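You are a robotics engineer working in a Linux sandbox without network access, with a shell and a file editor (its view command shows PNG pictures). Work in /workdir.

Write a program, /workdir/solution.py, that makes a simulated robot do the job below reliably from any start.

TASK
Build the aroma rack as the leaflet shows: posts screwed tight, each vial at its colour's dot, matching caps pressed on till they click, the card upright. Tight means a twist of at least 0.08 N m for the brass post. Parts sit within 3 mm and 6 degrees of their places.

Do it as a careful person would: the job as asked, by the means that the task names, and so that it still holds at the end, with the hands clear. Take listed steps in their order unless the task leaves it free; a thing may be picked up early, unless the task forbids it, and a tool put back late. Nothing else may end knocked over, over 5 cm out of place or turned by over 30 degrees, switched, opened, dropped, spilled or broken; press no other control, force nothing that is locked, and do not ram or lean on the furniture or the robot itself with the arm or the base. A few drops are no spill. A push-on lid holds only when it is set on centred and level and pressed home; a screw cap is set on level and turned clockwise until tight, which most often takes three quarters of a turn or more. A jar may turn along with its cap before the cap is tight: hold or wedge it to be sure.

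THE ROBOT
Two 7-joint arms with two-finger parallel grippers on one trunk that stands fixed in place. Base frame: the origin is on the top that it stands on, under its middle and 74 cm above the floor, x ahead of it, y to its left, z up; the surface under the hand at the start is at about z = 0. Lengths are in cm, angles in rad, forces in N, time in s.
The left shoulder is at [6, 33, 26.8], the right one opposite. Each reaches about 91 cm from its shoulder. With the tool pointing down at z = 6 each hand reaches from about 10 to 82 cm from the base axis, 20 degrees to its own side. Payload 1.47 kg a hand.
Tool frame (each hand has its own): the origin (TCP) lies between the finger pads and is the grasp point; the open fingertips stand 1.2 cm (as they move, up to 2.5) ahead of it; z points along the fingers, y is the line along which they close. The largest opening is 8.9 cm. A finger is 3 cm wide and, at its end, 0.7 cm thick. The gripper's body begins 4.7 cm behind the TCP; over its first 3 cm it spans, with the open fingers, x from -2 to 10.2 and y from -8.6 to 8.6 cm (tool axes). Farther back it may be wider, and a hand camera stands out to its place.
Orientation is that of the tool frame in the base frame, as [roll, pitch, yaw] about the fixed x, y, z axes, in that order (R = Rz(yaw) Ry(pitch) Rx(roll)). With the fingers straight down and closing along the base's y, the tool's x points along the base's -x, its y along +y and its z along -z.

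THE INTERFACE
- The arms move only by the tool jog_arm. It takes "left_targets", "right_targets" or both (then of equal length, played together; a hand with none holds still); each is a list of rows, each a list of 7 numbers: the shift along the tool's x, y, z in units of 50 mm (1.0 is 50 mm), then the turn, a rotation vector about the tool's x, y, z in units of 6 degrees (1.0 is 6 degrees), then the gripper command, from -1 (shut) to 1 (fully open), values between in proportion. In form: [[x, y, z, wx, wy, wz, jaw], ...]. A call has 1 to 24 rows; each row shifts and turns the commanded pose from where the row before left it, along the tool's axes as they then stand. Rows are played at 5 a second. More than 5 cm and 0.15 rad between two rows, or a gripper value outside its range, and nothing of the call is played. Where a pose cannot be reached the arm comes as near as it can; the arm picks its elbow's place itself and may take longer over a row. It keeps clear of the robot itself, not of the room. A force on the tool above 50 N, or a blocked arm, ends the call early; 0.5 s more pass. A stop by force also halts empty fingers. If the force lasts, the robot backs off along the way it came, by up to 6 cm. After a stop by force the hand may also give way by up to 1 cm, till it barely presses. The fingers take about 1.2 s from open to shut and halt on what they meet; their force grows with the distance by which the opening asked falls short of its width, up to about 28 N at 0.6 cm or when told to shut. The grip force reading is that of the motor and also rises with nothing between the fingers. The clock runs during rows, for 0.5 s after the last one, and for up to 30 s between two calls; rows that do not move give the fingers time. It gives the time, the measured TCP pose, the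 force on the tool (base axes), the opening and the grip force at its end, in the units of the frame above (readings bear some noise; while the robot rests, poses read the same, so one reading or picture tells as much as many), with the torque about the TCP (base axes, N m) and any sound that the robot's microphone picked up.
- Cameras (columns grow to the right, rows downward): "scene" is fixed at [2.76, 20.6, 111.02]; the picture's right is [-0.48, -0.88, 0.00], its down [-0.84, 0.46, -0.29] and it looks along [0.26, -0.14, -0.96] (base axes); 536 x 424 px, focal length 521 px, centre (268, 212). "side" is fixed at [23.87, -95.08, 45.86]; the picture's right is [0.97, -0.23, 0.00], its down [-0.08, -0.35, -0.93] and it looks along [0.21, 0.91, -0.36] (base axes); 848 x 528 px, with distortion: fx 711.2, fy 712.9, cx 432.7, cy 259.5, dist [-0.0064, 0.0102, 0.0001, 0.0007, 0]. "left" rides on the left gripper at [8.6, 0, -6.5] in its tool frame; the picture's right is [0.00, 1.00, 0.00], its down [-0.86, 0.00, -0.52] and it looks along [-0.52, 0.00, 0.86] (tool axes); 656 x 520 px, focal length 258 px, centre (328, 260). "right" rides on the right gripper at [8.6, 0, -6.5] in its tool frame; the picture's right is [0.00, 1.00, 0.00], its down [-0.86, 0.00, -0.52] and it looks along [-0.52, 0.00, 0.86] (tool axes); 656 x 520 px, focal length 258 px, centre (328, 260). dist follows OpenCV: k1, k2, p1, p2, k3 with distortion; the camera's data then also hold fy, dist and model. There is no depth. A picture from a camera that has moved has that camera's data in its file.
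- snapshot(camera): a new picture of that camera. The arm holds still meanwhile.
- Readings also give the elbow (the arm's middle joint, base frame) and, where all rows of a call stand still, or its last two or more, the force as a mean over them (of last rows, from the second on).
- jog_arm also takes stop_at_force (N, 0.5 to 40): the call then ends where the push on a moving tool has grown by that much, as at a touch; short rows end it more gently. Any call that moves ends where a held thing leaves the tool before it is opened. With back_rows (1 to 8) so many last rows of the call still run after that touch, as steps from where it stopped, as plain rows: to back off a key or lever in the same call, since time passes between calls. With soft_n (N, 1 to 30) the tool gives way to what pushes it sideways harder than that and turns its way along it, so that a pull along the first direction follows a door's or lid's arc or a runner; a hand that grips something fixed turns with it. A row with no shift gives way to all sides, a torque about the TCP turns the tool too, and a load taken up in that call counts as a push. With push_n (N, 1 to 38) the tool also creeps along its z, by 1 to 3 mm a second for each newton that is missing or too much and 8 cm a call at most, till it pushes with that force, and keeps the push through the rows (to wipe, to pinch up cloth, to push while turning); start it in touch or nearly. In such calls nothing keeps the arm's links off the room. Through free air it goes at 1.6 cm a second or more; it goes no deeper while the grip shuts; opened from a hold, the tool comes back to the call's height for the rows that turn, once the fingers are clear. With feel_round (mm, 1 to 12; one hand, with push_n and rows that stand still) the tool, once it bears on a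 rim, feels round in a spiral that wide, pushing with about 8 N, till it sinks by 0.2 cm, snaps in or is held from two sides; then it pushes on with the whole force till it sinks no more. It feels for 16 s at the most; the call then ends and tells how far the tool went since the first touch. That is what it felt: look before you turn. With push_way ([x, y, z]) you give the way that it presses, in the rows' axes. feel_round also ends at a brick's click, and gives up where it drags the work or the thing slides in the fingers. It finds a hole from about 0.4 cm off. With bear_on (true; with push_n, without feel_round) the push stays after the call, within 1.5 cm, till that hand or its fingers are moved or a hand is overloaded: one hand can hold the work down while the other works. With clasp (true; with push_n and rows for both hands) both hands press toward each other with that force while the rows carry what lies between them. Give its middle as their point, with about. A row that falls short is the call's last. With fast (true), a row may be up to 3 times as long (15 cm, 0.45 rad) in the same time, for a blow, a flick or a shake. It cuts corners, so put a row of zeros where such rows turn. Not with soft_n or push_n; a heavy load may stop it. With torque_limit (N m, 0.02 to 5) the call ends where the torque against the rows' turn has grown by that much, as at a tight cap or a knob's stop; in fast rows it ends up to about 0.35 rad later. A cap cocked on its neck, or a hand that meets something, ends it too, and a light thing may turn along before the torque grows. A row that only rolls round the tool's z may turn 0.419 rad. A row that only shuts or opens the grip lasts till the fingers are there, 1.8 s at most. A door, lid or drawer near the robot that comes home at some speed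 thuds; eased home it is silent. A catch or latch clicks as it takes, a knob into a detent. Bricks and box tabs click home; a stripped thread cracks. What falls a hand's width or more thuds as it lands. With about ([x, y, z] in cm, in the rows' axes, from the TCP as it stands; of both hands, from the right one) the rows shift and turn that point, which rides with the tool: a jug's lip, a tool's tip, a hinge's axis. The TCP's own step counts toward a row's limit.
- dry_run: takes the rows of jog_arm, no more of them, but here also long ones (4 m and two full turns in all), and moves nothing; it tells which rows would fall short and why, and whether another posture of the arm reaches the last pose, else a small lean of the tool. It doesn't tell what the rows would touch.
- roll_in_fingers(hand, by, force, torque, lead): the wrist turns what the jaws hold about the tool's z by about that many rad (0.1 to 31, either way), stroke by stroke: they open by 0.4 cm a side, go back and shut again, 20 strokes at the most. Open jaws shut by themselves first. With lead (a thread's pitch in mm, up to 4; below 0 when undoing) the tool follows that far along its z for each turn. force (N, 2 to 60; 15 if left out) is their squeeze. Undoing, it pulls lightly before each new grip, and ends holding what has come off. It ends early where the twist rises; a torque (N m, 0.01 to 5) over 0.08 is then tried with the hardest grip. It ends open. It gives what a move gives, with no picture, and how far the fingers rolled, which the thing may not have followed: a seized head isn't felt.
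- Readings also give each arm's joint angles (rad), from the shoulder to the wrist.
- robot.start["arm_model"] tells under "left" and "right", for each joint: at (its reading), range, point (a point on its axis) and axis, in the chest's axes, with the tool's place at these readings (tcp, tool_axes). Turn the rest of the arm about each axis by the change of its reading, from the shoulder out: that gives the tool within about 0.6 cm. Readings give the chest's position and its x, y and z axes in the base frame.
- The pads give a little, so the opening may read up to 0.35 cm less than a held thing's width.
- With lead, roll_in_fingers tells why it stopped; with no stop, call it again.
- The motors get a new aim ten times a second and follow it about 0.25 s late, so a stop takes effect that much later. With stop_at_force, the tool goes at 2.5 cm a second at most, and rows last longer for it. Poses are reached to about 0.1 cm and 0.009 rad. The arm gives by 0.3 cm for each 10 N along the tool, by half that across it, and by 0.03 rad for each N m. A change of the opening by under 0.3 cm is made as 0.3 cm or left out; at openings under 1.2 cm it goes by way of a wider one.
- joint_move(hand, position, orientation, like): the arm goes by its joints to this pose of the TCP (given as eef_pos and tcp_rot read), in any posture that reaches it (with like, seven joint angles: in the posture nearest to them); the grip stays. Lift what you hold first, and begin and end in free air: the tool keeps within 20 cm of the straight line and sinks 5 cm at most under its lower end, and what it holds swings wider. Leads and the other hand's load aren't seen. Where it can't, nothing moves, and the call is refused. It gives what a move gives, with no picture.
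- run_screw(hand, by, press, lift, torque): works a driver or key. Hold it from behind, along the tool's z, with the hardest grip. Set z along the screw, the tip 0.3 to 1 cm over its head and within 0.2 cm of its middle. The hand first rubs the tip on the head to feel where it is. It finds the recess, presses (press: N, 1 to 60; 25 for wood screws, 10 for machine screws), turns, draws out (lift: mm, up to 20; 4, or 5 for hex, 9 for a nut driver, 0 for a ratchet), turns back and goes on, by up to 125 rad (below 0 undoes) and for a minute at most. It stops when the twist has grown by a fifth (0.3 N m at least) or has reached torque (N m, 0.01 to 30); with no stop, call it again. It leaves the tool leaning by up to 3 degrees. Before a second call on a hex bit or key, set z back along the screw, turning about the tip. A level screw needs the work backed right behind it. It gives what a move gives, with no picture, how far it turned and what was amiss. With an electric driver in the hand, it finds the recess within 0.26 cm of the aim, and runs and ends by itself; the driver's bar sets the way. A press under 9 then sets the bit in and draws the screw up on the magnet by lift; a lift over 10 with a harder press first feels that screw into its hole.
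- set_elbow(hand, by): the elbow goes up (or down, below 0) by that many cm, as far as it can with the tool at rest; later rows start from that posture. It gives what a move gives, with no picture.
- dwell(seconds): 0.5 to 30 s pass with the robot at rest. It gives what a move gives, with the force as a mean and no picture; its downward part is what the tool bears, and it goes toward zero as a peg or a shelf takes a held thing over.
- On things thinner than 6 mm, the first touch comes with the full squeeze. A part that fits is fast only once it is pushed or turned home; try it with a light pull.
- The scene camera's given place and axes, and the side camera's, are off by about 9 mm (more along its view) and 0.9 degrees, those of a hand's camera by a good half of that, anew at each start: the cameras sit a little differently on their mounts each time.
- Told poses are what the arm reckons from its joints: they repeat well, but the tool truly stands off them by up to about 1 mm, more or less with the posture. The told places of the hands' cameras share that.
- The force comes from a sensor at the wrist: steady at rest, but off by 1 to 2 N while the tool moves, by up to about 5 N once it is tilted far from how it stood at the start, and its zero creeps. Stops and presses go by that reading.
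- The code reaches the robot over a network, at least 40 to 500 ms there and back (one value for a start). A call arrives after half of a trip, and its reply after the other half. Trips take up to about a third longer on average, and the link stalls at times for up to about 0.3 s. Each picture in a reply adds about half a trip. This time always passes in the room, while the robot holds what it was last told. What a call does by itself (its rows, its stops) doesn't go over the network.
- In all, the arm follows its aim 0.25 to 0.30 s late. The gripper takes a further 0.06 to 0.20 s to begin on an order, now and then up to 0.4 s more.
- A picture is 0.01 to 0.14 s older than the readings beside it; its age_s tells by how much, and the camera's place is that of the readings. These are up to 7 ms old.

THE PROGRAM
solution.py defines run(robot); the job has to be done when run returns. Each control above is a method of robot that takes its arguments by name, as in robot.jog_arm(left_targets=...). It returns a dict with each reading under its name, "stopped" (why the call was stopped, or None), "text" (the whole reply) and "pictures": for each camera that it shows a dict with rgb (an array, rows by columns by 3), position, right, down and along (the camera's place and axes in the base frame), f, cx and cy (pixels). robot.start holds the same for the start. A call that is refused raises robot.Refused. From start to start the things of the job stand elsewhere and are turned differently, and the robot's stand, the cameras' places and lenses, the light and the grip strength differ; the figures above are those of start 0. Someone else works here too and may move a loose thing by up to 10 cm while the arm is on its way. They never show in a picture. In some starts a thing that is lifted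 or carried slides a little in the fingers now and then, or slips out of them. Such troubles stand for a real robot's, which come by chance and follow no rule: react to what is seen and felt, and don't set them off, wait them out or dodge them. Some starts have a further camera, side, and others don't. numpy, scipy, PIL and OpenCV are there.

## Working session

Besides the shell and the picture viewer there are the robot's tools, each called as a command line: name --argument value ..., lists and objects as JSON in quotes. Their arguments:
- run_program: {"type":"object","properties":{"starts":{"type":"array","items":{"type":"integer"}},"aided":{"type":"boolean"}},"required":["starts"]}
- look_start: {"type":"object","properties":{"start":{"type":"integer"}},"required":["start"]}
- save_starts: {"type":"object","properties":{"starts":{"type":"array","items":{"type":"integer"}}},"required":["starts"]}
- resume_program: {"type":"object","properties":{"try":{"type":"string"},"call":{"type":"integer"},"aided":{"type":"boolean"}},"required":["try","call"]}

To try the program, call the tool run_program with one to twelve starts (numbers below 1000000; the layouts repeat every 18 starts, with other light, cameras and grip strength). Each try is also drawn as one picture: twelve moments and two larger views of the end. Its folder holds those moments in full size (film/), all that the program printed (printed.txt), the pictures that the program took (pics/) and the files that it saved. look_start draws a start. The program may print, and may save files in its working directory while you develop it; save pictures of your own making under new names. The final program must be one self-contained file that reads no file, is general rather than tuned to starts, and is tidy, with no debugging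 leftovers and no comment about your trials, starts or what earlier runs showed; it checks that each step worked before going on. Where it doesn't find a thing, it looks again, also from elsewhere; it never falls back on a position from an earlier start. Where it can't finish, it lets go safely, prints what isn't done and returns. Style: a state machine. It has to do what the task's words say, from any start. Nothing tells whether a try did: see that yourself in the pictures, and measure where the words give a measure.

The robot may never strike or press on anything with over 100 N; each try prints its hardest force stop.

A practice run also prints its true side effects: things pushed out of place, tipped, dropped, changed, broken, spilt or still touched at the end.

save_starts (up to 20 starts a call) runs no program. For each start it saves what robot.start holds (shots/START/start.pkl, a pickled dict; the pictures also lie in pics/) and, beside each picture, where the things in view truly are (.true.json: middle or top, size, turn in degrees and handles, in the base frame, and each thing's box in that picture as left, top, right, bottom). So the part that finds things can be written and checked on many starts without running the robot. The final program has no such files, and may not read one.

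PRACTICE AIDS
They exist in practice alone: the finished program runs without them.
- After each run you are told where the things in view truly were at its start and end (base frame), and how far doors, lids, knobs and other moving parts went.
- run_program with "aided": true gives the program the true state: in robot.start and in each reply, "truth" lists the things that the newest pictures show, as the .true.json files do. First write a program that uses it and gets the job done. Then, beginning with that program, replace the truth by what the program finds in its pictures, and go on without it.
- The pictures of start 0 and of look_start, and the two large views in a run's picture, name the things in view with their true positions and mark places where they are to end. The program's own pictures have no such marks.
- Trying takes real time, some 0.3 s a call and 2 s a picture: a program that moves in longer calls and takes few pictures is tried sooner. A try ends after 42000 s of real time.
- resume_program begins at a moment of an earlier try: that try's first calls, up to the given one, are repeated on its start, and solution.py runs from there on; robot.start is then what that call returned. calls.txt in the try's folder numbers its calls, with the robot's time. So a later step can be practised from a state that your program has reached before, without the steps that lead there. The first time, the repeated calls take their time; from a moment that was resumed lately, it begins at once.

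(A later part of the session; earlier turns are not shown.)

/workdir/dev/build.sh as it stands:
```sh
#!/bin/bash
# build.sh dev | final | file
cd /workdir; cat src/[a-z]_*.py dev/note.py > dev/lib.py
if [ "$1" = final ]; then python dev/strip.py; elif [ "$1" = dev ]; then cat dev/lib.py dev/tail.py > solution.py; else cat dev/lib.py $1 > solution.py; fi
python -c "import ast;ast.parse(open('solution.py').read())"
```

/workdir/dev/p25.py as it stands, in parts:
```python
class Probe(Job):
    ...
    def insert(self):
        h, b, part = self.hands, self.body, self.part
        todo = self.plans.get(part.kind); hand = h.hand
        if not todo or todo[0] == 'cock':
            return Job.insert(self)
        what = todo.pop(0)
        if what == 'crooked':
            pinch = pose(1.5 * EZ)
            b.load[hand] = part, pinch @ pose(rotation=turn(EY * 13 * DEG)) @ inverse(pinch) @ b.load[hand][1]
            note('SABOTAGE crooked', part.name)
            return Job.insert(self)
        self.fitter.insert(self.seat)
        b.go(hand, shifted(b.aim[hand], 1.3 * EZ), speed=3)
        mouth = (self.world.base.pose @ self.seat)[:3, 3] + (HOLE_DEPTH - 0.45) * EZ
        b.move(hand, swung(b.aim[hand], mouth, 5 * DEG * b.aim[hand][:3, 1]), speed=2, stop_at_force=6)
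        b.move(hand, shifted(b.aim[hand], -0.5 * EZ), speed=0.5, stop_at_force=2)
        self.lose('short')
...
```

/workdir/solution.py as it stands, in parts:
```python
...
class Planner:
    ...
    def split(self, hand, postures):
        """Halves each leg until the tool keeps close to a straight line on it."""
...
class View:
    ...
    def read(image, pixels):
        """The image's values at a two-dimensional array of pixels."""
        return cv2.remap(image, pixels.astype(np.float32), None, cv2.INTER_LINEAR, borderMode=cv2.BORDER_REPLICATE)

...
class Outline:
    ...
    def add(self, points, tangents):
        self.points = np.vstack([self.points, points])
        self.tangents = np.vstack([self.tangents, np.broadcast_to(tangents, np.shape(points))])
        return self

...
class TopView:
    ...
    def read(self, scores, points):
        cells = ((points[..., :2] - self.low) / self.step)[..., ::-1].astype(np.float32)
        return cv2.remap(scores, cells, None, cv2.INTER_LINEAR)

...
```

```bash
cd /workdir && cat src/h_eyes.py
```

```text
# ---------------------------------------------------------------------------------------------
# Looking
# ---------------------------------------------------------------------------------------------

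CAMERA, SIGHT = np.array([8.6, 0, -6.5]), unit([-0.27, 0, 0.96])
# Where the right hand looks over its half of the table (x, y, yaw in degrees); the left mirrors it.
SURVEY = ((32, -36, 0), (28, -46, 90), (26, -18, -90), (24, -8, 0), (42, -12, 0), (30, -10, 100))
# Places on the right that the survey shows badly or not at all; those on the left mirror them.
NOOKS = ((2, -20), (4, -46), (-6, -32), (14, -52), (12, -24), (12, 0), (34, -52), (54, -20), (54, 0))
# From which sides each camera looks at the base to be calibrated (yaw, pitch, roll in degrees).
CALIBRATION = ((-100, 22, 0), (-100, -22, 0), (0, 0, 25), (0, 0, -25), (100, 22, 0), (100, -22, 0))
# From which merit on a part counts as seen, and as seen beyond doubt.
SURE, CLEAR = 0.4, 0.8
SHIFTS = symmetric(*np.arange(0.55, 10.5, 0.55))


def camera_pose(picture):
    axes = np.array([picture["right"], picture["down"], picture["along"]], float).T
    return pose(picture["position"], Rotation.from_matrix(axes).as_matrix())


def aimed_at(point, rotation, distance):
    return pose(point - rotation @ (CAMERA + distance * SIGHT), rotation)


class Eyes:
    """Takes pictures with the hand cameras and keeps the world's poses true to them."""

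    def __init__(self, body):
        self.body, self.planner, self.world = body, body.planner, body.planner.world
        self.mounts = {hand: np.eye(4) for hand in HANDS}
        self.tool_from_camera = {hand: inverse(camera_pose(body.reading["pictures"][hand])) @ body.tool(hand)
                                 for hand in HANDS}

    def snap(self, hand):
        picture = self.body.robot.snapshot(camera=hand)["pictures"][hand]
        told = camera_pose(picture)
        return View(picture, told, hand, told @ self.tool_from_camera[hand], self.body.opening(hand), self.mounts)

    def visit(self, hands, tools, costs):
        """Takes a picture from the cheapest of the tool poses that a hand gets to; gives [view] or []."""
        body, tools, options = self.body, np.array(tools), []
        apart = [np.linalg.norm(tools[:, :3, 3] - place, axis=1) - 3 for place in body.barred]
        free = np.flatnonzero(np.min([*self.planner.hand_gaps(tools, OPEN), *apart], 0) > 1.9)
        free = free[np.argsort(np.asarray(costs)[free], kind="stable")[:40]]
        for hand in hands if len(free) else ():
            postures, strain = self.planner.postures(hand, tools[free, None], OPEN)
            effort = 0.1 * np.abs(postures - body.posture(hand)).max(1) + 0.4 * body.is_parked(hand)
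            options += [(cost, hand, tools[index], posture) for cost, index, posture
                        in zip(strain + effort + np.asarray(costs)[free], free, postures) if cost < np.inf]
        for _, hand, tool, posture in sorted(options, key=lambda option: option[0])[:2]:
            try:
                body.reach(hand, tool, posture, OPEN)
            except NoWay as trouble:
                note("visit", trouble)
                continue
            return [self.snap(hand)]
        note("no view", hands, tools[0, :3, 3])
        return []

    def survey(self, hand, lean=-15):
        side, views = 1 if hand == "right" else -1, []
        for x, y, yaw in SURVEY:
            tools = [pose((x, (y + inward) * side, 24), tool_down(yaw * side * DEG, lean * DEG))
                     for inward in (0, 4, 8, 12)]
            views += self.visit([hand], tools, 0.1 * np.arange(4))
        return views

    def calibrate(self, views):
        """Finds how the cameras sit on the hands by looking at the base from many sides."""
        world, close = self.world, []
        target = apply(world.base.pose, (ROW_X, 0, BASE[2]))
        for hand in sorted(HANDS, key=self.body.is_parked):
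            bearing = heading(target - self.planner.arms[hand].foot)
            for yaw, pitch, roll in CALIBRATION:
                tools = [aimed_at(target, tool_down(bearing + (yaw + swing) * DEG, pitch * share * DEG,
                                                    roll * share * DEG), distance)
                         for distance, share, swing in itertools.product((18, 22), (1, 0.6), (0, 20, -20))]
                close += self.visit([hand], tools, 0.1 * np.arange(len(tools)))
        frame, doubt = world.base.pose, doubt_of(1, 0.6, 0.06, 0.05)
        for _ in range(3):
            frame = fit(OUTLINES["base"], frame, views + close, doubt, WIDE, calibrate=MOUNT_DOUBT)
        score = merit(world.base, frame, close or views, [])
        note("calibrated", score, len(close), *[np.r_[m[:3, 3], turn_vector(m[:3, :3]) / DEG] for m in self.mounts.values()],
             part=world.base, frame=frame)
        if score < 0.6:
            self.mounts.update({hand: np.eye(4) for hand in HANDS})
            raise Trouble("the cameras could not be calibrated")
        world.set_base(frame)
        self.confirm(world.base, close or views)

    def look_at(self, point, earlier=(), without=(), axis=None, distances=(15, 19, 24), normal=None):
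        """A close, unhindered view of the point from another side than the earlier views.

        If they are given, it looks across the axis, and onto a face with that normal.
        """
        tools = np.array([aimed_at(point, tool_down(yaw * DEG, pitch * DEG), distance) for distance in distances
                          for yaw in range(0, 360, 30) for pitch in (-30, -15, 0, 15)])
        eyes = (tools @ (*CAMERA, 1))[:, :3]
        sights = unit(eyes - point)
        costs = 0.04 * np.linalg.norm(eyes - point, axis=1) + 2 * np.maximum(0, 0.85 - sights[:, 2])
        for view in earlier:
            costs += 3 * np.maximum(0, 0.7 - np.linalg.norm(sights - unit(view.frame[:3, 3] - point), axis=1))
        if axis is not None:
            costs += 2 * np.abs(sights @ axis)
        if normal is not None:
            costs += 6 * np.maximum(0, 0.5 - np.abs(sights @ normal))
        around = point + np.vstack([np.zeros(3), 1.5 * np.eye(3)[:2], -1.5 * np.eye(3)[:2]])
        solids = [solid for solid in self.world.things(without) + self.world.frame + self.world.room()
                  if solid.distance(point) < 25]
        costs += [0.6 * np.any([solid.hides(around, eye) for solid in solids] or [[False]], 0).sum() for eye in eyes]
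        return self.visit(HANDS, tools, costs)

    def study(self, part):
        """Looks closely at a part from two sides and fits it afresh; tells whether it is there."""
        views, fallen, axis = [], is_fallen(part), part.pose[:3, 2]
        if part.kind == "cap":
            axis = unit(np.cross(EZ, axis))
        for _ in range(2):
            views += self.look_at(middle_of(part), views, [part], axis if fallen else None)
        if fallen and len(views) > 1 and part.kind == "vial" and not is_lying(part.pose):
            return self.detect([part], views, middle_of(part))
        if fallen and views:
            part.pose = best_fallen(part, [part.pose], views, self.world, self.world.things([part]))
        self.review(views, [part])
        return bool(views) and (self.confirm(part, views) or self.detect([part], views, middle_of(part)))

    def appearance(self, part):
        """The part's outline and what may hide it; base and rail count as one once they are joined."""
        world = self.world
        if part is world.base and world.rail.seat is not None:
            return OUTLINES["rack"], world.things([world.base, world.rail])
        if part is world.card and world.slot_near(part.pose) is None:
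            return OUTLINES["dotted card"], world.things([part])
        return OUTLINES[part.kind], world.things([part])

    def fitted(self, part, frame, views):
        """Fits a resting part from the given pose: how well that holds, and the pose found."""
        outline, hiders = self.appearance(part)
        if part.kind == "card" and self.world.slot_near(frame) is not None:
            return fit_card_in_slot(self.world.slot_near(frame), views, hiders)
        if part.kind not in PAINTED:
            loose = tilt(frame) > 0.7 * DEG
            doubt = doubt_of(0.3, 0.05 if loose else 0.005, 0.01 if loose else 0.0005, 0.03)
            frame = fit(outline, frame, views, doubt, hiders=hiders)
            if part is self.world.card:
                frame = laid_flat(frame, self.world)
        elif is_fallen(part):
            frame = fit_lying(outline, frame, middle_of(part, frame), views, NEAR, hiders, 0.02, 0.01)
        else:
            frame = fit(outline, frame, views, doubt_of(0.4, 0.005, 0.003, 1e-3), hiders=hiders)
        return merit(part, frame, views, hiders, outline), frame

    def refit(self, part, views):
        """Fits a resting part again from where it was: how well that holds, and its pose.

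        Base and rail still fit fairly well after a shift along their length, so such shifts are tried too.
        """
        score, frame = self.fitted(part, part.pose, views)
        if part.kind in ("base", "rail") and SURE / 3 < score < CLEAR:
            other = max((self.fitted(part, frame @ pose(shift * EX), views) for shift in SHIFTS),
                        key=lambda found: found[0])
            if other[0] > max(SURE, score + 0.06):
                return other
        return score, frame

    def confirm(self, part, views, least=SURE):
        """Moves a resting part to where the views show it; tells whether it is about where it was."""
        score, frame = self.refit(part, views)
        note("confirm", part.name, score, frame[:3, 3] - part.pose[:3, 3], part=part, frame=frame)
        moved = length(middle_of(part, frame) - middle_of(part))
        if score > least:
            self.world.place(part, frame)
        return score > least and moved < 1.5

    def in_view(self, part, views):
        """How much of the part's outline the views should show."""
        (outline, hiders), farthest = self.appearance(part), 28 + 0.5 * SHAPES[part.kind][0].half[0]
        return max([len(outline.seen(part.pose, view, hiders)[0]) / len(outline.points) for view in views
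                    if length(view.frame[:3, 3] - middle_of(part)) < farthest], default=0)

    def review(self, views, without):
        """Brings the board and the loose parts up to date that the views show well; notes those that are gone."""
        world = self.world
        if views:
            world.board = fit(OUTLINES["board"], world.board, views, doubt_of(0.03, 1e-3, 1e-4, 3e-4), CLOSE,
                              hiders=world.things())
        for part in world.parts:
            if part not in without and part.pose is not None and part.seat is None and self.in_view(part, views) > 0.45:
                score, frame = self.refit(part, views)
                if score > SURE:
                    world.place(part, frame)
                elif score < SURE / 2:
                    note("doubt", part.name, score, part=part, frame=part.pose)
                    part.doubted = True

    def detect(self, parts, views, around=None, fallen=True):
        """Searches the views for parts of one kind, all over or around a point; tells whether all were found."""
        world, kind = self.world, parts[0].kind
        top = TopView() if around is None else patch_around(around, 16 + SHAPES[kind][0].half[0])
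        for part in parts:
            if part.pose is not None:
                part.last = middle_of(part)
            world.place(part, None)
        if kind not in PAINTED:
            finder = {"base": find_base, "rail": find_rail, "card": find_card}[kind]
            world.place(parts[0], finder(views, world, top))
        else:
            frames = find_standing(parts, views, world, top)
            found = allot(parts, frames, views, world)
            for group in [parts] if kind == "post" else [[part] for part in parts]:
                if fallen and (kind == "post" or found.get(group[0], (0,))[0] < 0.55):
                    frames += find_fallen(group, views, world, top)
                if fallen and kind == "vial" and found.get(group[0], (0,))[0] < CLEAR:
                    frames += find_propped(group[0], views, world, top)
            for part, (score, frame) in (allot(parts, frames, views, world) if fallen else found).items():
                note("detect", part.name, score, frame[:3, 3], part=part, frame=frame) if score < 0.55 or len(parts) == 1 else None
                world.place(part, frame if score > SURE else None)
                part.doubted = score < 0.55
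        return all(part.pose is not None for part in parts)

    def seek(self, part):
        """Looks for a part: where it was last, then all over the table, then in every nook."""
        last, views = part.last if part.pose is None else middle_of(part), []
        if last is not None:
            last = np.array([*last[:2], 1.5])
            hands = np.vstack([place_spheres(self.body.tool(hand), hand_spheres(OPEN)) for hand in HANDS])
            part.hideouts = [solid for solid in self.world.hideouts(part, last) if clearance([solid], hands) > 0.5]
            for distances in ((26, 30), (26, 30), (23, 28, 33)):
                views += self.look_at(last, views, [part], distances=distances)
                if len(views) > 1 and self.detect([part], views, last):
                    return
            for hand in sorted(HANDS, key=self.body.is_parked):
                views = self.survey(hand, -5)
                if views and self.detect([part], views):
                    return
        side = 1 if part.kind in ("cap", "card") else -1
        for x, y in [(x, y * mirror) for mirror in (side, -side) for x, y in NOOKS]:
            point = np.array([x, y, 1.0])
            views = self.look_at(point, distances=(22, 28, 34))
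            views += self.look_at(point, views, distances=(22, 28, 34))
            if views and self.detect([part], views, point):
                return
        raise Hopeless(f"the {part.name} is nowhere to be seen")
```

```bash
cd /workdir && cat > dev/undefined.py <<'E'
import ast,builtins
t=ast.parse(open('/workdir/solution.py').read())
known=set(dir(builtins))
for n in ast.walk(t):
    if isinstance(n,(ast.FunctionDef,ast.ClassDef)): known.add(n.name)
    elif isinstance(n,(ast.Import,ast.ImportFrom)): known|={(a.asname or a.name).split('.')[0] for a in n.names}
    elif isinstance(n,ast.Name) and isinstance(n.ctx,ast.Store): known.add(n.id)
    elif isinstance(n,ast.arg): known.add(n.arg)
    elif isinstance(n,ast.ExceptHandler) and n.name: known.add(n.name)
print('undefined:',sorted({n.id for n in ast.walk(t) if isinstance(n,ast.Name) and isinstance(n.ctx,ast.Load)}-known))
E
sed -i 's/(HOLE_DEPTH - 0.45)/(POCKET_DEPTH + POST_SHOULDER + 0.45)/' dev/p25.py
sed -i "s/job.plans = .*/job.plans = {'vial': ['short', 'crooked', 'short']}/" dev/p25.py
dev/build.sh dev/p25.py; python dev/undefined.py; cp data/final_079.py solution.py; cat src/z_job.py; sed -n 130,260p src/c_world.py
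```

```text
undefined: []


# ---------------------------------------------------------------------------------------------
# The job as a state machine
# ---------------------------------------------------------------------------------------------

TRIES_PER_PART, RECOVERIES, RIGHTINGS, MISSES = 30, 40, 4, 4


class Job:
    """Each state is a method that gives the next one; a trouble in any of them leads to recover."""

    def __init__(self, robot):
        self.world = World()
        self.body = Body(robot, Planner(robot.start, self.world))
        self.eyes = Eyes(self.body)
        self.hands = Hands(self.body, self.eyes)
        self.fitter = Fitter(self.hands)
        self.part = self.seat = self.carry = self.trouble = self.failed = None
        self.tries, self.misses, self.hemmed_in = Counter(), Counter(), []

    def run(self):
        state = self.survey
        while state is not None:
            try:
                state = state()
            except Trouble as trouble:
                note("TROUBLE", state.__name__, trouble)
                self.trouble, self.failed = trouble, state
                state = self.stop if isinstance(trouble, Hopeless) else self.recover

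    def survey(self):
        """Finds the board and the base, calibrates the cameras on the base, then finds all parts."""
        world, eyes = self.world, self.eyes
        world.board, views = None, eyes.survey("right")
        world.board = guess = find_board(views) if views else None
        views += eyes.survey("left")
        world.board = find_board(views) if views else None
        if world.board is None:
            raise Trouble("the work board is not to be seen")
        if guess is None or gap(guess, world.board)[0] > 3:
            views += eyes.survey("left")
        world.place(world.base, find_base(views, world, TopView()))
        if world.base.pose is None:
            raise Trouble("the base is not to be seen")
        eyes.calibrate(views)
        world.board = settle_board(world.board, views)
        world.dots = dot_colours(world.base.pose, views)
        if world.dots is None:
            raise Trouble("the dots on the base cannot be read")
        for parts in ([world.rail], [world.card], world.vials, world.caps, world.posts):
            eyes.detect(parts, views, fallen=parts is world.posts)
        return self.choose

    def choose(self):
        """Goes on with the first part in the leaflet's order that is not in its place.

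        A missing part is sought first, since the hands could run into it. A post across the board's edge would roll
        away at the least nudge, so it is made safe next.
        """
        world = self.world
        todo = [part for part in world.parts if not part.done]
        unsure = [part for part in world.parts if part.seat is None and (part.pose is None or part.doubted)]
        unsure.sort(key=lambda part: part.pose is not None)
        if not todo and not unsure:
            return self.inspect
        perched = [part for part in todo if part not in unsure + self.hemmed_in and world.is_perched(part)]
        alike = perched or [part for part in todo if part.kind == todo[0].kind]
        self.part = unsure[0] if unsure else min(alike, key=self.hemmed_in.count)
        self.tries[self.part] += 1
        if self.tries[self.part] > TRIES_PER_PART:
            raise Hopeless(f"the {self.part.name} could not be fitted")
        return self.locate if unsure else self.plan

    def locate(self):
        part = self.part
        if part.pose is None or not self.eyes.study(part):
            self.eyes.seek(part)
        part.doubted = False
        return self.choose

    def plan(self):
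        part, grips = self.part, self.hands.grips
        if is_fallen(part) and not self.eyes.study(part):
            return self.choose
        if part is self.world.base:
            self.seat, self.carry = None, grips.base_carry()
            if self.carry is None:
                part.done = True
                return self.choose
        elif self.world.seat_under(part) is not None:
            self.seat = self.world.seat_under(part)
            self.carry = grips.carry(part, [(0.0, part.pose)], SEAT_GRIPS[part.kind])
            if self.carry is None:
                raise Hopeless(f"the {part.name} cannot be reached in its seat")
            return self.revisit
        elif self.misses[part] >= MISSES and (is_lying(part.pose) or part.kind in ("rail", "cap")):
            return self.slide
        else:
            self.seat, self.carry = grips.next_carry(part, self.world.free_seats(part))
            if self.carry is None:
                self.hemmed_in.append(part)
                return self.roll if self.hemmed_in.count(part) > 1 else self.choose
        note("PLAN", part.name, "seat" if self.seat is not None else self.carry.place.frame[:3, 2:].T, self.carry.hand,
             self.carry.cost, self.carry.grip.cost, self.carry.pick.cost, self.carry.pick.rise)
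        return self.take

    def roll(self):
        """Rolls a round part away from a wall; what does not lie by one is slid instead."""
        self.carry = self.hands.grips.roll(self.part)
        if self.carry is None:
            return self.slide
        note("ROLL", self.part.name, self.carry.hand, self.carry.cost, self.part.pose[:3, 3])
        self.hands.roll(self.part, self.carry)
        return self.choose

    def slide(self):
        """Slides a part that the fingers cannot get around, or keep missing, into the open."""
        self.carry, misses = self.hands.grips.slide(self.part), self.misses.pop(self.part, 0)
        if self.carry is None:
            if misses:
                return self.choose
            raise Hopeless(f"the {self.part.name} cannot be gripped")
        note("PUSH", self.part.name, self.carry.hand, self.carry.pick.tool[:3, 2], self.carry.cost, (self.carry.place.frame - self.part.pose)[:3, 3])
        self.hands.slide(self.part, self.carry)
        self.hands.grips.shun(self.part, self.carry, self.carry.pick)
        return self.choose

    def take(self):
        self.misses[self.part] += 1
        self.hands.approach(self.part, self.carry)
        self.hands.lift()
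        del self.misses[self.part]
        return self.set_down if self.seat is None else self.insert

    def revisit(self):
        """Goes back to a part that stands in its seat but is not yet as it should be."""
        note("REVISIT", self.part.name)
        self.hands.approach(self.part, self.carry)
        return self.fastening()

    def fastening(self):
        states = {"post": self.screw, "cap": self.press, "card": self.steady}
        return self.let_go if self.hands.is_by_edges else states.get(self.part.kind, self.let_go)

    def set_down(self):
        self.hands.set_down(self.carry.place, self.carry.place.frame)
        self.hands.grips.moved_from[self.part].append(self.carry.pick.frame)
        self.part.done = self.part is self.world.base
        return self.choose

    def insert(self):
        self.fitter.insert(self.seat)
        return self.fastening()

    def screw(self):
        if not self.fitter.screw(self.seat):
            raise Lost(self.part, "does not get tight")
        return self.verify

    def press(self):
        if not self.fitter.press():
            raise Lost(self.part, "does not click")
        return self.verify

    def steady(self):
        self.fitter.steady(self.seat)
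        return self.verify

    def let_go(self):
        self.hands.release(self.world.base.pose @ self.seat)
        return self.verify

    def verify(self):
        """Looks whether the part has stayed in its seat, now that the fingers are off it."""
        part, hand = self.part, self.hands.hand
        self.body.back_off(hand)
        views = [self.eyes.snap(hand)]
        self.fitter.sight(self.seat, views[0])
        if not self.fitter.is_seated(part, self.seat, views):
            raise Lost(part, "has not stayed in its seat")
        leans = part.kind == "card" and abs(self.fitter.lean(self.seat, views)) > 2 * UPRIGHT
        if leans and self.tries["righting"] < RIGHTINGS:
            self.tries["righting"] += 1
            raise Lost(part, "leans in its slot")
        part.seat, part.done = self.seat, True
        self.world.set_base(self.world.base.pose)
        return self.choose

    def recover(self):
        """Gets the hand out of the way; a held part is put back, else aside, else down where it is."""
        if self.world.dots is None:
            self.tries["survey"] += 1
            return self.survey if self.tries["survey"] < 3 else self.stop
        if isinstance(self.trouble, Lost):
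            self.trouble.part.doubted = True
        if self.failed in (self.take, self.revisit, self.roll, self.slide):
            self.hands.grips.shun(self.part, self.carry, self.carry.pick)
        elif self.failed in (self.set_down, self.insert) and self.hands.is_holding:
            self.hands.grips.shun(self.part, self.carry, self.carry.place)
            self.world.base.doubted |= self.failed == self.insert
        self.tries["recover"] += 1
        if self.tries["recover"] > RECOVERIES:
            return self.stop
        if self.hands.is_holding:
            return {self.put_back: self.put_aside, self.put_aside: self.put_down}.get(self.failed, self.put_back)
        self.hands.withdraw()
        return self.choose

    def put_back(self):
        self.hands.put_back()
        return self.choose

    def put_aside(self):
        self.hands.put_aside()
        self.part.doubted = True
        return self.choose

    def put_down(self):
        self.hands.put_down()
        self.hands.withdraw()
        return self.choose

    def inspect(self):
        """Looks the finished rack over from both sides, and at the card's face."""
        world, eyes, views = self.world, self.eyes, []
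        for x in (-10, 6):
            views += eyes.look_at(apply(world.base.pose, (x, 0, 9)), views, world.parts, distances=(19, 24))
        if not views or not eyes.confirm(world.base, views, SURE / 2):
            raise Lost(world.base, "is not at its place")
        loose = [part for part in [world.rail, *world.caps]
                 if eyes.in_view(part, views) > 0.45 and not self.fitter.is_seated(part, part.seat, views)]
        loose += [] if self.fitter.shows_card(views) else [world.card]
        for part in loose:
            part.unseat()
        if loose:
            raise Lost(loose[0], "is no longer in its seat")
        return self.stop

    def stop(self):
        """Lets go of what is held, takes the hands clear and tells what is not done."""
        hands = self.hands
        releases = [hands.put_back, hands.put_aside, hands.put_down]
        for step in [*releases, hands.withdraw, lambda: self.body.park("left"), lambda: self.body.park("right")]:
            try:
                if hands.is_holding or step not in releases:
                    step()
            except Trouble as trouble:
                print(f"While stopping: {trouble}.")
        missing = [part.name for part in self.world.parts if not part.done]
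        print(f"Not done ({self.trouble}): {', '.join(missing)}." if missing else "The aroma rack is built.")


def run(robot):
    Job(robot).run()
MAST = [cylinder(5.2, 5.5), cylinder(4.2, 10), box((20, 6.4, 3.8), -2.5, 0, 9.4),
        Solid(axis_pose((-8.4, 0, 40), (-13.8, 0, 56)), (2.5, 2.5, 30), True),
        box((24, 22, 40), -12, 0, 68)]


class Part:
    """One part of the kit; while its place is unknown, pose is None and the arms keep off its hideouts."""

    def __init__(self, kind, colour=None, number=None):
        self.kind, self.colour, self.pose = kind, colour, None
        self.name = " ".join(str(word) for word in (colour, kind, number) if word)
        self.last = self.seat = None
        self.done = self.doubted = False
        self.hideouts = []

    def unseat(self):
        self.seat, self.done, self.doubted = None, False, True

    def solids(self):
        return [] if self.pose is None else [solid.moved(self.pose) for solid in SHAPES[self.kind]]


class World:
    """What is known about the places of the parts, the board and the room around it."""

    def __init__(self):
        self.board, self.least_y, self.frame, self.feet = None, -13.0, list(MAST), []
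        self.base, self.rail, self.card = Part("base"), Part("rail"), Part("card")
        self.posts = [Part("post", number=number) for number in (1, 2)]
        self.vials = [Part("vial", colour) for colour in COLOURS]
        self.caps = [Part("cap", colour) for colour in COLOURS]
        self.parts = [self.base, *self.posts, self.rail, *self.vials, *self.caps, self.card]
        self.dots = None

    def set_base(self, frame):
        """Places the base and every part that is seated on it."""
        self.base.pose = frame
        for part in self.parts:
            if part.seat is not None:
                part.pose = None if frame is None else frame @ part.seat

    def place(self, part, frame):
        if part is self.base:
            self.set_base(frame)
        part.pose, part.doubted = frame, False

    def free_seats(self, part):
        """Where the part may go, as poses on the base."""
        if part.kind == "post":
            seats = [flat_pose(ROW_X + x, ROW_Y, BASE[2]) for x in (-PIN_HOLE_X, PIN_HOLE_X)]
            return [seat for seat in seats if not any(np.array_equal(post.seat, seat) for post in self.posts)]
        if part.kind == "rail":
            return [flat_pose(ROW_X, ROW_Y, BASE[2] + POST_SHOULDER)]
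        if part.kind == "card":
            return [flat_pose(SLOT_X, ROW_Y, BASE[2])]
        height = BASE[2] - POCKET_DEPTH + (CAP_SEAT if part.kind == "cap" else 0)
        return [flat_pose(ROW_X + HOLES[self.dots.index(part.colour)], ROW_Y, height)]

    def seat_under(self, part):
        """The free seat in which the part stands already, if there is one."""
        for seat in self.free_seats(part):
            off = inverse(self.base.pose @ seat) @ part.pose
            higher_end = off[2, 3] + SHAPES[part.kind][0].half[0] * abs(off[2, 0])
            if length(off[:2, 3]) < 0.35 and higher_end < 0.75 and tilt(off) < 7 * DEG:
                return seat
        return None

    def card_slots(self):
        """The card's poses in its stand on the board and in its slot on the base."""
        stand = self.board @ flat_pose(*BOARD_CARD_STAND, BOARD_TOP, -math.pi / 2)
        return [stand] + ([] if self.base.pose is None else [self.base.pose @ self.free_seats(self.card)[0]])

    def slot_near(self, frame):
        """The slot in which a card at this pose stands, whichever face it shows; None if there is none."""
        for slot in self.card_slots():
            off = inverse(slot) @ frame
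            if length(off[:3, 3]) < 1.0 and min(abs(off[0, 0]), off[2, 2]) > math.cos(10 * DEG):
                return slot
        return None

    def on_board(self, points, inset=0.0):
        local = apply(inverse(self.board), points)
        return (np.abs(local[..., :2]) < BOARD[:2] / 2 - inset).all(-1)

    def is_perched(self, part):
        """Whether the part is a post that lies across the board's edge."""
        ends = apply(part.pose, [-0.8 * EZ, (POST_LENGTH + 0.8) * EZ])
        return part.kind == "post" and is_lying(part.pose) and self.on_board(ends).sum() == 1

    def floor(self, points):
        """The height of what bears a thing at these places: the base, the board or the table."""
        heights = np.where(self.on_board(points), BOARD_TOP, 0.0)
        if self.base.pose is None:
            return heights
        on_base = (np.abs(apply(inverse(self.base.pose), points)[..., :2]) < BASE[:2] / 2).all(-1)
        return np.where(on_base, self.base.pose[2, 3] + BASE[2], heights)

    def ground(self):
        table = [box((400, 400, 20), z=-20)]
        return table + ([box((44, 100, 12), 32, -3)] if self.board is None else [box(BOARD).moved(self.board)])

    def holders(self):
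        if self.board is None:
            return []
        solids = [cylinder(CUP_RADIUS, CUP_HEIGHT, x, y, BOARD_TOP) for x, y in BOARD_CUPS]
        solids += [cylinder(RING_RADIUS, RING_HEIGHT, x, y, BOARD_TOP) for x, y in BOARD_RINGS]
        solids.append(box(CARD_STAND, *BOARD_CARD_STAND, BOARD_TOP))
        return [solid.moved(self.board) for solid in solids]

    def around_board(self, solids):
        """The solids placed around the board, or around all its likely places while it is unseen."""
        boards = [flat_pose(29, y, 0) for y in (self.least_y, 9)] if self.board is None else [self.board]
        return [solid.moved(board) for board in boards for solid in solids]

    def walls(self):
        return self.around_board([box((200, 20, 200), 0, 72), box((20, 300, 200), 49)])

    def room(self):
        """The walls, the sill, the leaflet and its prop."""
        slope = turn(EY * math.atan2(14.6, 26.5))
        leaflet = Solid(pose(np.array([24.7, -38.5, 13.25]) + slope @ (4, 0, 0), slope), (4.2, 22, 15.6))
        return self.walls() + self.around_board([box((12, 150, 6), 39, -49, 30), leaflet, box((16, 44, 12), 32, -38.5)])

    def hideouts(self, part, last):
        """Solids around where a part that has gone missing may still stand: its last place and its seats."""
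        seats = [] if part is self.base else [apply(self.base.pose, seat[:3, 3]) for seat in self.free_seats(part)]
        return [cylinder(3.0, HEIGHTS[part.kind] + 1, *place[:2], float(self.floor(place))) for place in [last, *seats]]

    def things(self, without=()):
        return self.feet + self.holders() + [solid for part in self.parts if part not in without
                                             for solid in part.solids() or part.hideouts]
```

```bash
cd /workdir && cat src/j_hands.py; grep -n "things(" src/d_plan.py src/e_body.py src/i_grip.py src/k_fit.py
```

```text
# ---------------------------------------------------------------------------------------------
# Taking and setting down
# ---------------------------------------------------------------------------------------------

TOUCH = 5.0
# Fingers that shut from wider than this swing forward so far that they would ram the ground if they missed.
WIDE_GRIP = 5.0
# How far a held part may have moved: as the fingers shut, while they hold it, and once it has slid.
# The axes are those of the finger pads, with z downward.
SHUT_DOUBT = np.array([0.03, 0.03, 0.003, 0.003, 0.003, 0.003])
HELD_DOUBT = np.array([0.003, 0.003, 0.05, 0.001, 0.003, 0.001])
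SLID_DOUBT = np.array([0.02, 0.003, 0.15, 0.001, 0.02, 0.001])
SLIDES = [(slide, 0) for slide in (0.35, 0.8, 1.3, 1.9)]
SWINGS = [(0.2, swing * DEG) for swing in symmetric(2, 5, 9, 14, 20)]
# How each part may slide down and swing between the pads; a cap may also creep up, and the card is gauged by touch.
MISHAPS = {"base": SLIDES + SWINGS, "rail": SLIDES + SWINGS, "post": SLIDES, "vial": SLIDES,
           "cap": SLIDES + [(-0.5, 0)]}
# The offsets, along and across the pads, at which a part that has caught on a rim is lowered again; a card that
# is held by its edges only has to find the line of its slot.
FEELERS = [np.zeros(3)] + [radius * level((first + angle) * DEG) for radius, first in
                           ((0.1, 0), (0.2, 0), (0.2, 45), (0.3, 0)) for angle in (0, 180, 90, 270)]
EDGE_FEELERS = [0.065 * step * EX for step in symmetric(*range(8))]
HOLDER_DEPTHS = {"post": RING_HEIGHT, "vial": CUP_HEIGHT, "card": CARD_STAND[2]}


class Hands:
    """Takes a part, carries it and sets it down, looking and feeling at each step."""

    def __init__(self, body, eyes):
        self.body, self.eyes, self.world = body, eyes, eyes.world
        self.grips = GripPlanner(body.planner)
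        self.part = self.carry = self.hand = self.origin = self.width = self.score = None

    @property
    def is_holding(self):
        return self.hand is not None and self.body.load[self.hand] is not None

    @property
    def is_by_edges(self):
        return self.part.kind == "card" and self.carry.grip.width == CARD[0]

    def matched(self, frame, like):
        """The part's pose, turned about its own symmetry to be nearest to the other pose."""
        if self.part.kind in PAINTED:
            return pose(frame[:3, 3], align(like[:3, 2], frame[:3, 2]) @ like[:3, :3])
        return min(frame @ symmetries(self.part.kind), key=lambda option: gap(option, like)[1])

    def tool_for(self, frame):
        return frame @ inverse(self.body.load[self.hand][1])

    def held_pose(self):
        return self.body.tool(self.hand) @ self.body.load[self.hand][1]

    def height_over(self, frame):
        return self.held_pose()[2, 3] - frame[2, 3]

    def approach(self, part, carry):
        """Brings the open fingers down around the part, having looked again where it is."""
        body, eyes, hand, grip, way = self.body, self.eyes, carry.hand, carry.grip, carry.pick
        self.part, self.carry, self.hand = part, carry, hand
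        cramped = body.planner.arm_gap(hand, way.posture[None], OPEN)[0] < 0
        body.reach(hand, shifted(way.tool, way.rise * EZ), way.posture, grip.opening if cramped else OPEN)
        views = [eyes.snap(hand)]
        eyes.review(views, [part])
        if not eyes.confirm(part, views, SURE / 2 if part.kind in PAINTED else SURE):
            raise Lost(part, "is not at its place")
        tool = self.matched(part.pose, way.frame) @ grip.tool
        if self.grips.squeeze(part, tool[None], grip, 0.04)[0] == np.inf:
            raise Trouble(f"the {part.name} needs another grip")
        body.jaw[hand] = grip.opening
        body.go(hand, shifted(tool, way.rise * EZ), speed=6, settle=5)
        body.retreat[hand] = body.aim[hand]
        if not body.move(hand, tool, stop_at_force=TOUCH):
            note("touched", body.tool(hand)[:3, 3] - tool[:3, 3], sound(body))
            if not body.reading["stopped"] or gap(body.tool(hand), tool)[0] > 0.25:
                raise Lost(part, "could not be reached")
            body.go(hand, shifted(body.aim[hand], 0.08 * EZ))
        close = [eyes.snap(hand)]
        if eyes.in_view(part, close) > 0.25:
            if eyes.refit(part, close)[0] < SURE / 3 or not eyes.confirm(part, views + close, SURE / 2):
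                raise Lost(part, "has left its place")
        self.origin = self.matched(part.pose, way.frame)
        aside = (self.origin @ grip.tool - body.tool(hand))[:3, 3] * (1, 1, 0)
        if length(aside) > 0.05:
            body.go(hand, shifted(body.aim[hand], aside), stop_at_force=TOUCH)
        if self.is_by_edges:
            room = np.min(body.planner.hand_gaps(body.aim[hand][None], grip.width, [part]))
            body.move(hand, shifted(body.aim[hand], -np.clip(room, 0.15, 0.7) * EZ), speed=1, stop_at_force=TOUCH)
        body.heard = []

    def lift(self):
        """Shuts the fingers on the part and raises it clear of the things around.

        Where the arm gives way along the line of closing, the part stood off its supposed place by that much.
        A vial that stands only a little aslant may stick in the rail, so it is drawn out along its axis.
        """
        body, part, hand, grip = self.body, self.part, self.hand, self.carry.grip
        aimed = body.tool(hand)
        self.width = body.set_jaw(hand, grip.width - 1.1 if grip.width > WIDE_GRIP else 0.0)
        note("grip", self.width, body.reading[hand + "_grip_force"], body.force(hand))
        if not -min(0.45, grip.width / 2) < self.width - grip.width < 0.25:
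            raise Lost(part, "is not between the fingers")
        given = (body.tool(hand) - aimed)[:3, 3] @ aimed[:3, 1]
        self.origin = shifted(self.origin, given * aimed[:3, 1])
        body.load[hand], self.score = (part, inverse(body.tool(hand)) @ self.origin), 0.0
        self.check_load(SHUT_DOUBT)
        threaded = part.kind == "vial" and is_aslant(self.origin) and tilt(self.origin) < 12 * DEG
        body.go(hand, shifted(body.aim[hand], 5.5 * self.origin[:3, 2] if threaded else 2.5 * EZ), speed=4, settle=0)
        body.back_off(hand)
        self.check_load()

    def feel_load(self):
        if self.body.opening(self.hand) < self.width - min(0.4, self.width / 2):
            self.part.last, self.part.pose = middle_of(self.part, self.held_pose()), None
            self.body.load[self.hand] = None
            raise Lost(self.part, "has slipped out of the fingers")

    def check_load(self, doubt=HELD_DOUBT):
        """Makes sure that the part is still held, and finds how it sits in the fingers; gives the view."""
        self.feel_load()
        part, in_hand = self.body.load[self.hand]
        view, hiders = self.eyes.snap(self.hand), self.world.things([part])
        across = view.tool[:3, 1]
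        along = unit(np.cross(EZ, across))
        pinch = pose(apply(view.tool, 1.5 * EZ), np.column_stack([along, across, np.cross(along, across)]))

        def fitted(slide, swing, leeway):
            start = pinch @ pose(slide * EZ, turn(swing * EY)) @ inverse(pinch) @ view.tool @ in_hand
            frame = fit(OUTLINES[part.kind], start, [view], leeway, NEAR, pinch, hiders)
            return merit(part, frame, [view], hiders), frame

        score, frame = fitted(0, 0, doubt)
        if score < min(0.55, self.score - 0.1) and part.kind in MISHAPS:
            best = max((fitted(*mishap, SLID_DOUBT) for mishap in MISHAPS[part.kind]), key=lambda option: option[0])
            score, frame = best if best[0] > score + 0.18 else (score, frame)
        found = inverse(view.tool) @ frame
        note("in hand", score, found[:3, 3] - in_hand[:3, 3],
             turn_vector(found[:3, :3] @ in_hand[:3, :3].T) / DEG, self.body.opening(self.hand), part=part, frame=frame)
        self.body.load[self.hand], part.pose, self.score = (part, found), frame, score
        return view

    def bring(self, way):
        """Carries the part to the top of the way down and gives a view from there."""
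        body, hand = self.body, self.hand
        body.reach(hand, shifted(way.tool, way.rise * EZ), way.posture)
        body.rest()
        body.retreat[hand] = body.aim[hand]
        return self.check_load()

    def lower(self, frame, entry, home):
        """Lowers the part from over a rim that is entry above the pose until it bears less than home above it."""
        body, hand = self.body, self.hand
        across = unit(body.tool(hand)[:3, 1] * (1, 1, 0))
        feelers = EDGE_FEELERS if self.is_by_edges else FEELERS
        for x, y, _ in feelers if entry else feelers[:1]:
            goal = shifted(self.tool_for(frame), x * np.cross(EZ, across) + y * across)
            for height, speed in ((entry + 0.5, 3), (-0.9, 1.5)):
                unhindered = body.move(hand, shifted(goal, height * EZ), speed=speed, stop_at_force=TOUCH)
                self.feel_load()
            if unhindered:
                raise Trouble(f"the {self.part.name} finds nothing to rest on")
            note("lowered", (round(float(x), 2), round(float(y), 2)), body.tool(hand)[:3, 3] - goal[:3, 3], body.force(hand), sound(body))
            if self.height_over(frame) > home:
                self.check_load()
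            if self.height_over(frame) < home:
                return
            body.go(hand, shifted(body.aim[hand], max(0.3, entry + 0.6 - self.height_over(frame)) * EZ), speed=3)
        raise Trouble(f"the {self.part.name} does not go down to its place")

    def gauge(self, frame):
        """Feels how far down the part hangs by setting it on flat ground, where it has the given pose."""
        body, hand = self.body, self.hand
        above = shifted(self.tool_for(frame), self.height_over(frame) * EZ)
        if body.move(hand, above, shifted(self.tool_for(frame), -1.0 * EZ), stop_at_force=TOUCH):
            self.feel_load()
            raise Trouble(f"the {self.part.name} does not touch down")
        note("gauged", self.height_over(frame), sound(body))
        body.load[hand] = self.part, inverse(body.tool(hand)) @ shifted(self.held_pose(), -self.height_over(frame) * EZ)

    def release(self, frame):
        self.body.set_jaw(self.hand, self.carry.grip.opening)
        self.body.load[self.hand] = None
        self.body.take_aim(self.hand)
        self.world.place(self.part, frame)

    def set_down(self, way, frame, entry=0.0):
        """Carries the held part to a free place, lowers it until it bears and lets go."""
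        hand, part = self.hand, self.part
        self.eyes.review([self.bring(way)], [part])
        self.lower(frame, entry, 0.8)
        self.release(frame)
        self.body.back_off(hand)
        if not self.eyes.confirm(part, [self.eyes.snap(hand)]):
            raise Lost(part, "did not stay where it was set")

    def put_back(self):
        """Sets the held part down where it was taken from."""
        self.feel_load()
        entry = 0.0 if is_lying(self.origin) else HOLDER_DEPTHS.get(self.part.kind, 0.0)
        self.set_down(self.carry.pick, self.origin, entry)

    def put_aside(self):
        """Sets the held part down on a free place, where it can be taken again even if it topples."""
        self.feel_load()
        way = self.grips.refuge(self.part, self.carry)
        if way is None:
            raise Trouble(f"there is no free place for the {self.part.name}")
        self.set_down(way, way.frame)

    def put_down(self):
        """Lowers the held part where the hand is until it bears on something, and lets go."""
        body, hand = self.body, self.hand
        if body.retreat[hand] is None:
            body.retreat[hand] = body.aim[hand]
        body.move(hand, shifted(body.aim[hand], -self.held_pose()[2, 3] * EZ), stop_at_force=TOUCH)
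        self.release(self.held_pose())
        self.part.doubted = True

    def poise(self, part, stroke, aside=0.0):
        """Brings the shut fingertips over the start of a stroke and looks whether the part is still there."""
        body, hand, way = self.body, stroke.hand, stroke.pick
        self.part, self.carry, self.hand = part, stroke, hand
        body.reach(hand, shifted(way.tool, way.rise * EZ + aside), way.posture, 0.0)
        if not self.eyes.confirm(part, [self.eyes.snap(hand)], SURE / 2) or gap(part.pose, way.frame)[0] > 0.6:
            raise Lost(part, "is not at its place")
        body.retreat[hand] = body.aim[hand]

    def roll(self, part, stroke):
        """Lays the shut fingertips lightly on a round part and draws them back, so that it rolls along."""
        body, hand, start = self.body, stroke.hand, stroke.pick.tool
        way, inward = unit((stroke.place.frame - stroke.pick.frame)[:3, 3]), start[:3, 2]
        self.poise(part, stroke, STEP_BACK * way)
        part.doubted = True
        body.go(hand, shifted(start, -0.6 * inward), stop_at_force=TOUCH)
        if body.move(hand, shifted(start, 0.4 * inward), speed=0.4, stop_at_force=TOUCH / 2):
            raise Lost(part, "is not under the fingertips")
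        note("laid on", (body.tool(hand) - start)[:3, 3] @ inward, body.force(hand), sound(body))
        pressed = shifted(body.aim[hand], 0.3 * inward)
        end = shifted(pressed, (stroke.place.tool - start)[:3, 3])
        body.move(hand, pressed, pressed, end, shifted(end, 2.0 * (way + EZ)), speed=5)
        part.pose = stroke.place.frame
        body.back_off(hand)

    def slide(self, part, stroke):
        """Slides the part along with the shut fingertips; it has to be looked at afresh afterward.

        The card's edge is so low that the fingertips first have to feel where the ground is.
        """
        body, hand, way = self.body, stroke.hand, stroke.pick
        self.poise(part, stroke)
        if not body.move(hand, way.tool, stop_at_force=TOUCH) and gap(body.tool(hand), way.tool)[0] > 0.25:
            raise Lost(part, "could not be reached")
        if part.kind == "card" and body.planner.hand_gaps(way.tool[None], 0.0)[0][0] < 0.35:
            body.move(hand, shifted(body.aim[hand], -0.7 * EZ), speed=1, stop_at_force=TOUCH / 2)
            note("ground", (body.tool(hand) - way.tool)[:3, 3], body.force(hand), sound(body))
            body.go(hand, shifted(body.aim[hand], 0.1 * EZ), speed=1)
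        shift = (stroke.place.tool - way.tool)[:3, 3]
        body.move(hand, shifted(body.aim[hand], shift), speed=2, stop_at_force=TOUCH)
        share = (body.tool(hand) - way.tool)[:3, 3] @ shift / (shift @ shift)
        note("pushed", share, (body.tool(hand) - way.tool)[:3, 3], body.force(hand), sound(body))
        part.pose, part.doubted = between(way.frame, stroke.place.frame, share), True
        body.go(hand, shifted(body.aim[hand], -0.5 * unit(shift)), speed=4)
        body.back_off(hand)

    def withdraw(self):
        """Opens an empty hand that is down among the things and lifts it clear."""
        if self.hand is not None and self.body.retreat[self.hand] is not None:
            self.body.set_jaw(self.hand, self.carry.grip.opening)
            self.body.back_off(self.hand)
src/d_plan.py:57:        others = np.minimum(clearance(self.world.things(without), spheres, 2.0),
src/d_plan.py:79:            clearance(self.world.ground() + self.world.things(), links[:, arm.link_of >= 3]) - 1.5,
src/d_plan.py:122:        solids = self.world.ground() + self.world.things(without) + self.world.frame + self.world.room()
src/i_grip.py:149:        tops = [solid.frame[2, 3] + solid.extent[2] for solid in self.world.things([part])
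src/i_grip.py:212:        return clearance(self.world.things([part]) + self.world.frame + self.world.room(),
src/i_grip.py:260:        gaps = np.minimum(gaps, 4 * clearance(self.world.things([self.world.base]) + self.world.frame, swept, 1.0))
src/k_fit.py:161:        _, frame = fit_card_in_slot(slot, views, self.world.things([self.world.card]), across=0.03)
src/k_fit.py:168:        middle, hiders = apply(slot, CARD_DOTS[2, 2] * EZ), self.world.things([card])
src/k_fit.py:176:        frame, hiders = self.world.base.pose @ seat, self.world.things([part])
```

```bash
cd /workdir && python - <<'E'
p='src/c_world.py'; s=open(p).read()
old="""        part.pose, part.doubted = frame, False

"""
new="""        if frame is not None:
            part.hideouts = []
        part.pose, part.doubted = frame, False

"""
assert s.count(old)==1
open(p,'w').write(s.replace(old,new))
E
dev/build.sh dev/p25.py; python dev/undefined.py
```

```text
undefined: []
```

run_program --starts '[577,576,578]' --aided true

```text
start 577: the program ran to its end; ended at 1263 s after 534 calls; force stops 0; side effects: none; picture: runs/085_start577/film.png
truly, at the start (base frame, cm): aroma rack base middle [15.1, 0.4, 2.6], turned 98.0 degrees; holed rail middle [44.7, 11.6, 1.4], turned -44.0 degrees; cherry vial middle [27.1, 26.3, 5.8], turned -91.0 degrees; lemon vial middle [24.2, 33.4, 5.8], turned -91.0 degrees; mint vial middle [34.1, 26.3, 5.8], turned -91.0 degrees; violet vial middle [17.2, 33.4, 5.8], turned -91.0 degrees; pepper vial middle [31.2, 33.3, 5.8], turned -91.0 degrees; key card middle [38.5, -26.8, 5.4], turned -91.0 degrees; brass post middle [9.7, 24.0, 0.8], turned 116.0 degrees; brass post middle [9.0, -21.3, 0.8], turned -86.0 degrees; red vial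 cap middle [22.9, -32.0, 1.8], turned 49.0 degrees; yellow vial cap middle [26.6, -23.7, 1.8], turned -91.0 degrees; green vial cap middle [30.5, -30.7, 1.8], turned -91.0 degrees; purple vial cap middle [33.1, -23.7, 1.8], turned -91.0 degrees; black vial cap middle [17.5, -35.0, 1.8], turned 111.0 degrees; beige work board middle [29.3, 1.3, 1.6], turned -91.0 degrees
truly, at the end (base frame, cm): aroma rack base middle [28.2, 1.4, 2.6], turned 99.0 degrees; holed rail middle [28.6, -2.6, 7.8], turned -81.0 degrees; cherry vial middle [29.9, -11.2, 7.0], turned -35.0 degrees; lemon vial middle [23.2, 30.4, 2.1], turned -105.0 degrees; mint vial middle [28.6, -2.6, 7.0], turned -57.0 degrees; violet vial middle [17.2, 33.4, 5.8], turned -91.0 degrees; pepper vial middle [31.2, 33.3, 5.8], turned -91.0 degrees; key card middle [38.5, -26.8, 5.4], turned -91.0 degrees; brass post middle [30.5, -15.0, 5.9], turned 43.0 degrees; brass post middle [26.5, 9.9, 5.9], turned -33.0 degrees; red vial cap middle [22.9, -32.0, 1.8], turned 49.0 degrees; yellow vial cap middle [26.6, -23.7, 1.8], turned -91.0 degrees; green vial cap middle [30.5, -30.7, 1.8], turned -91.0 degrees; purple vial cap middle [33.1, -23.7, 1.8], turned -91.0 degrees; black vial cap middle [17.5, -35.0, 1.8], turned 111.0 degrees
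Not done (the green vial short): yellow vial, purple vial, black vial, red cap, yellow cap, green cap, purple cap, black cap, card.

start 576: the program ran to its end; ended at 1079 s after 525 calls; force stops 0; side effects: none; picture: runs/085_start576/film.png
truly, at the start (base frame, cm): aroma rack base middle [22.7, 6.3, 2.6], turned 86.0 degrees; holed rail middle [43.6, 14.7, 1.4], turned 56.0 degrees; cherry vial middle [32.0, 32.9, 5.8], turned -91.0 degrees; lemon vial middle [29.2, 39.9, 5.8], turned -91.0 degrees; mint vial middle [39.0, 32.7, 5.8], turned -91.0 degrees; violet vial middle [22.2, 40.1, 5.8], turned -91.0 degrees; pepper vial middle [36.2, 39.8, 5.8], turned -91.0 degrees; key card middle [43.0, -20.3, 5.4], turned -91.0 degrees; brass post middle [19.1, 32.6, 1.7], turned 119.0 degrees; brass post middle [23.6, -17.0, 3.7], turned -91.0 degrees; red vial cap middle [26.2, -29.2, 1.8], turned 84.0 degrees; yellow vial cap middle [31.0, -19.2, 1.8], turned 133.0 degrees; green vial cap middle [35.4, -26.7, 1.8], turned -6.0 degrees; purple vial cap middle [40.0, -14.9, 1.8], turned 88.0 degrees; black vial cap middle [23.0, -22.4, 1.8], turned 154.0 degrees; beige work board middle [34.1, 7.8, 1.6], turned -91.0 degrees
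truly, at the end (base frame, cm): aroma rack base middle [23.1, 8.2, 2.6], turned 89.0 degrees; holed rail middle [22.6, 4.2, 7.8], turned 89.0 degrees; cherry vial middle [22.4, -4.6, 7.0], turned -150.0 degrees; lemon vial middle [22.6, -0.2, 7.0], turned 47.0 degrees; mint vial middle [39.0, 32.7, 5.8], turned -91.0 degrees; violet vial middle [22.2, 40.1, 5.8], turned -91.0 degrees; pepper vial middle [36.2, 39.8, 5.8], turned -91.0 degrees; key card middle [43.0, -20.3, 5.4], turned -91.0 degrees; brass post middle [22.4, -8.3, 5.9], turned 63.0 degrees; brass post middle [23.0, 16.8, 5.9], turned -164.0 degrees; red vial cap middle [26.2, -29.2, 1.8], turned 84.0 degrees; yellow vial cap middle [31.1, -19.2, 1.8], turned 133.0 degrees; green vial cap middle [35.4, -26.7, 1.8], turned -6.0 degrees; purple vial cap middle [40.0, -14.9, 1.8], turned 88.0 degrees; black vial cap middle [23.0, -22.4, 1.8], turned 154.0 degrees
Not done (the yellow vial short): green vial, purple vial, black vial, red cap, yellow cap, green cap, purple cap, black cap, card.

start 578: the program ran to its end; ended at 956 s after 462 calls; force stops 0; side effects: none; picture: runs/085_start578/film.png
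truly, at the start (base frame, cm): aroma rack base middle [20.4, 2.2, 2.6], turned -90.0 degrees; holed rail middle [42.2, -9.0, 1.4], turned 178.0 degrees; cherry vial middle [28.2, 27.2, 5.8], turned -90.0 degrees; lemon vial middle [25.2, 34.2, 5.8], turned -90.0 degrees; mint vial middle [35.2, 27.2, 5.8], turned -90.0 degrees; violet vial middle [18.2, 34.2, 5.8], turned -90.0 degrees; pepper vial middle [32.2, 34.2, 5.8], turned -90.0 degrees; key card middle [40.2, -25.8, 5.4], turned -90.0 degrees; brass post middle [12.4, 23.0, 0.8], turned -87.0 degrees; brass post middle [16.3, -24.1, 1.7], turned -144.0 degrees; red vial cap middle [25.2, -29.8, 1.8], turned -90.0 degrees; yellow vial cap middle [27.6, -24.3, 1.8], turned 103.0 degrees; green vial cap middle [37.0, -27.5, 1.8], turned -33.0 degrees; purple vial cap middle [34.7, -22.8, 1.8], turned -90.0 degrees; black vial cap middle [23.3, -34.0, 1.8], turned 88.0 degrees; beige work board middle [30.7, 2.2, 1.6], turned -90.0 degrees
truly, at the end (base frame, cm): aroma rack base middle [20.3, 2.0, 2.6], turned -90.0 degrees; holed rail middle [20.5, 6.1, 7.8], turned -90.0 degrees; cherry vial middle [20.6, 14.8, 7.0], turned -103.0 degrees; lemon vial middle [20.5, 10.4, 7.0], turned 56.0 degrees; mint vial middle [35.2, 27.2, 5.8], turned -90.0 degrees; violet vial middle [18.2, 34.2, 5.8], turned -90.0 degrees; pepper vial middle [32.2, 34.2, 5.8], turned -90.0 degrees; key card middle [40.2, -25.8, 5.4], turned -90.0 degrees; brass post middle [20.6, -6.6, 5.9], turned -107.0 degrees; brass post middle [20.5, 18.6, 5.9], turned 3.0 degrees; red vial cap middle [25.2, -29.8, 1.8], turned -90.0 degrees; yellow vial cap middle [27.6, -24.3, 1.8], turned 103.0 degrees; green vial cap middle [37.0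, -27.5, 1.8], turned -33.0 degrees; purple vial cap middle [34.7, -22.8, 1.8], turned -90.0 degrees; black vial cap middle [23.3, -34.0, 1.8], turned 88.0 degrees
Not done (the yellow vial short): green vial, purple vial, black vial, red cap, yellow cap, green cap, purple cap, black cap, card.
```

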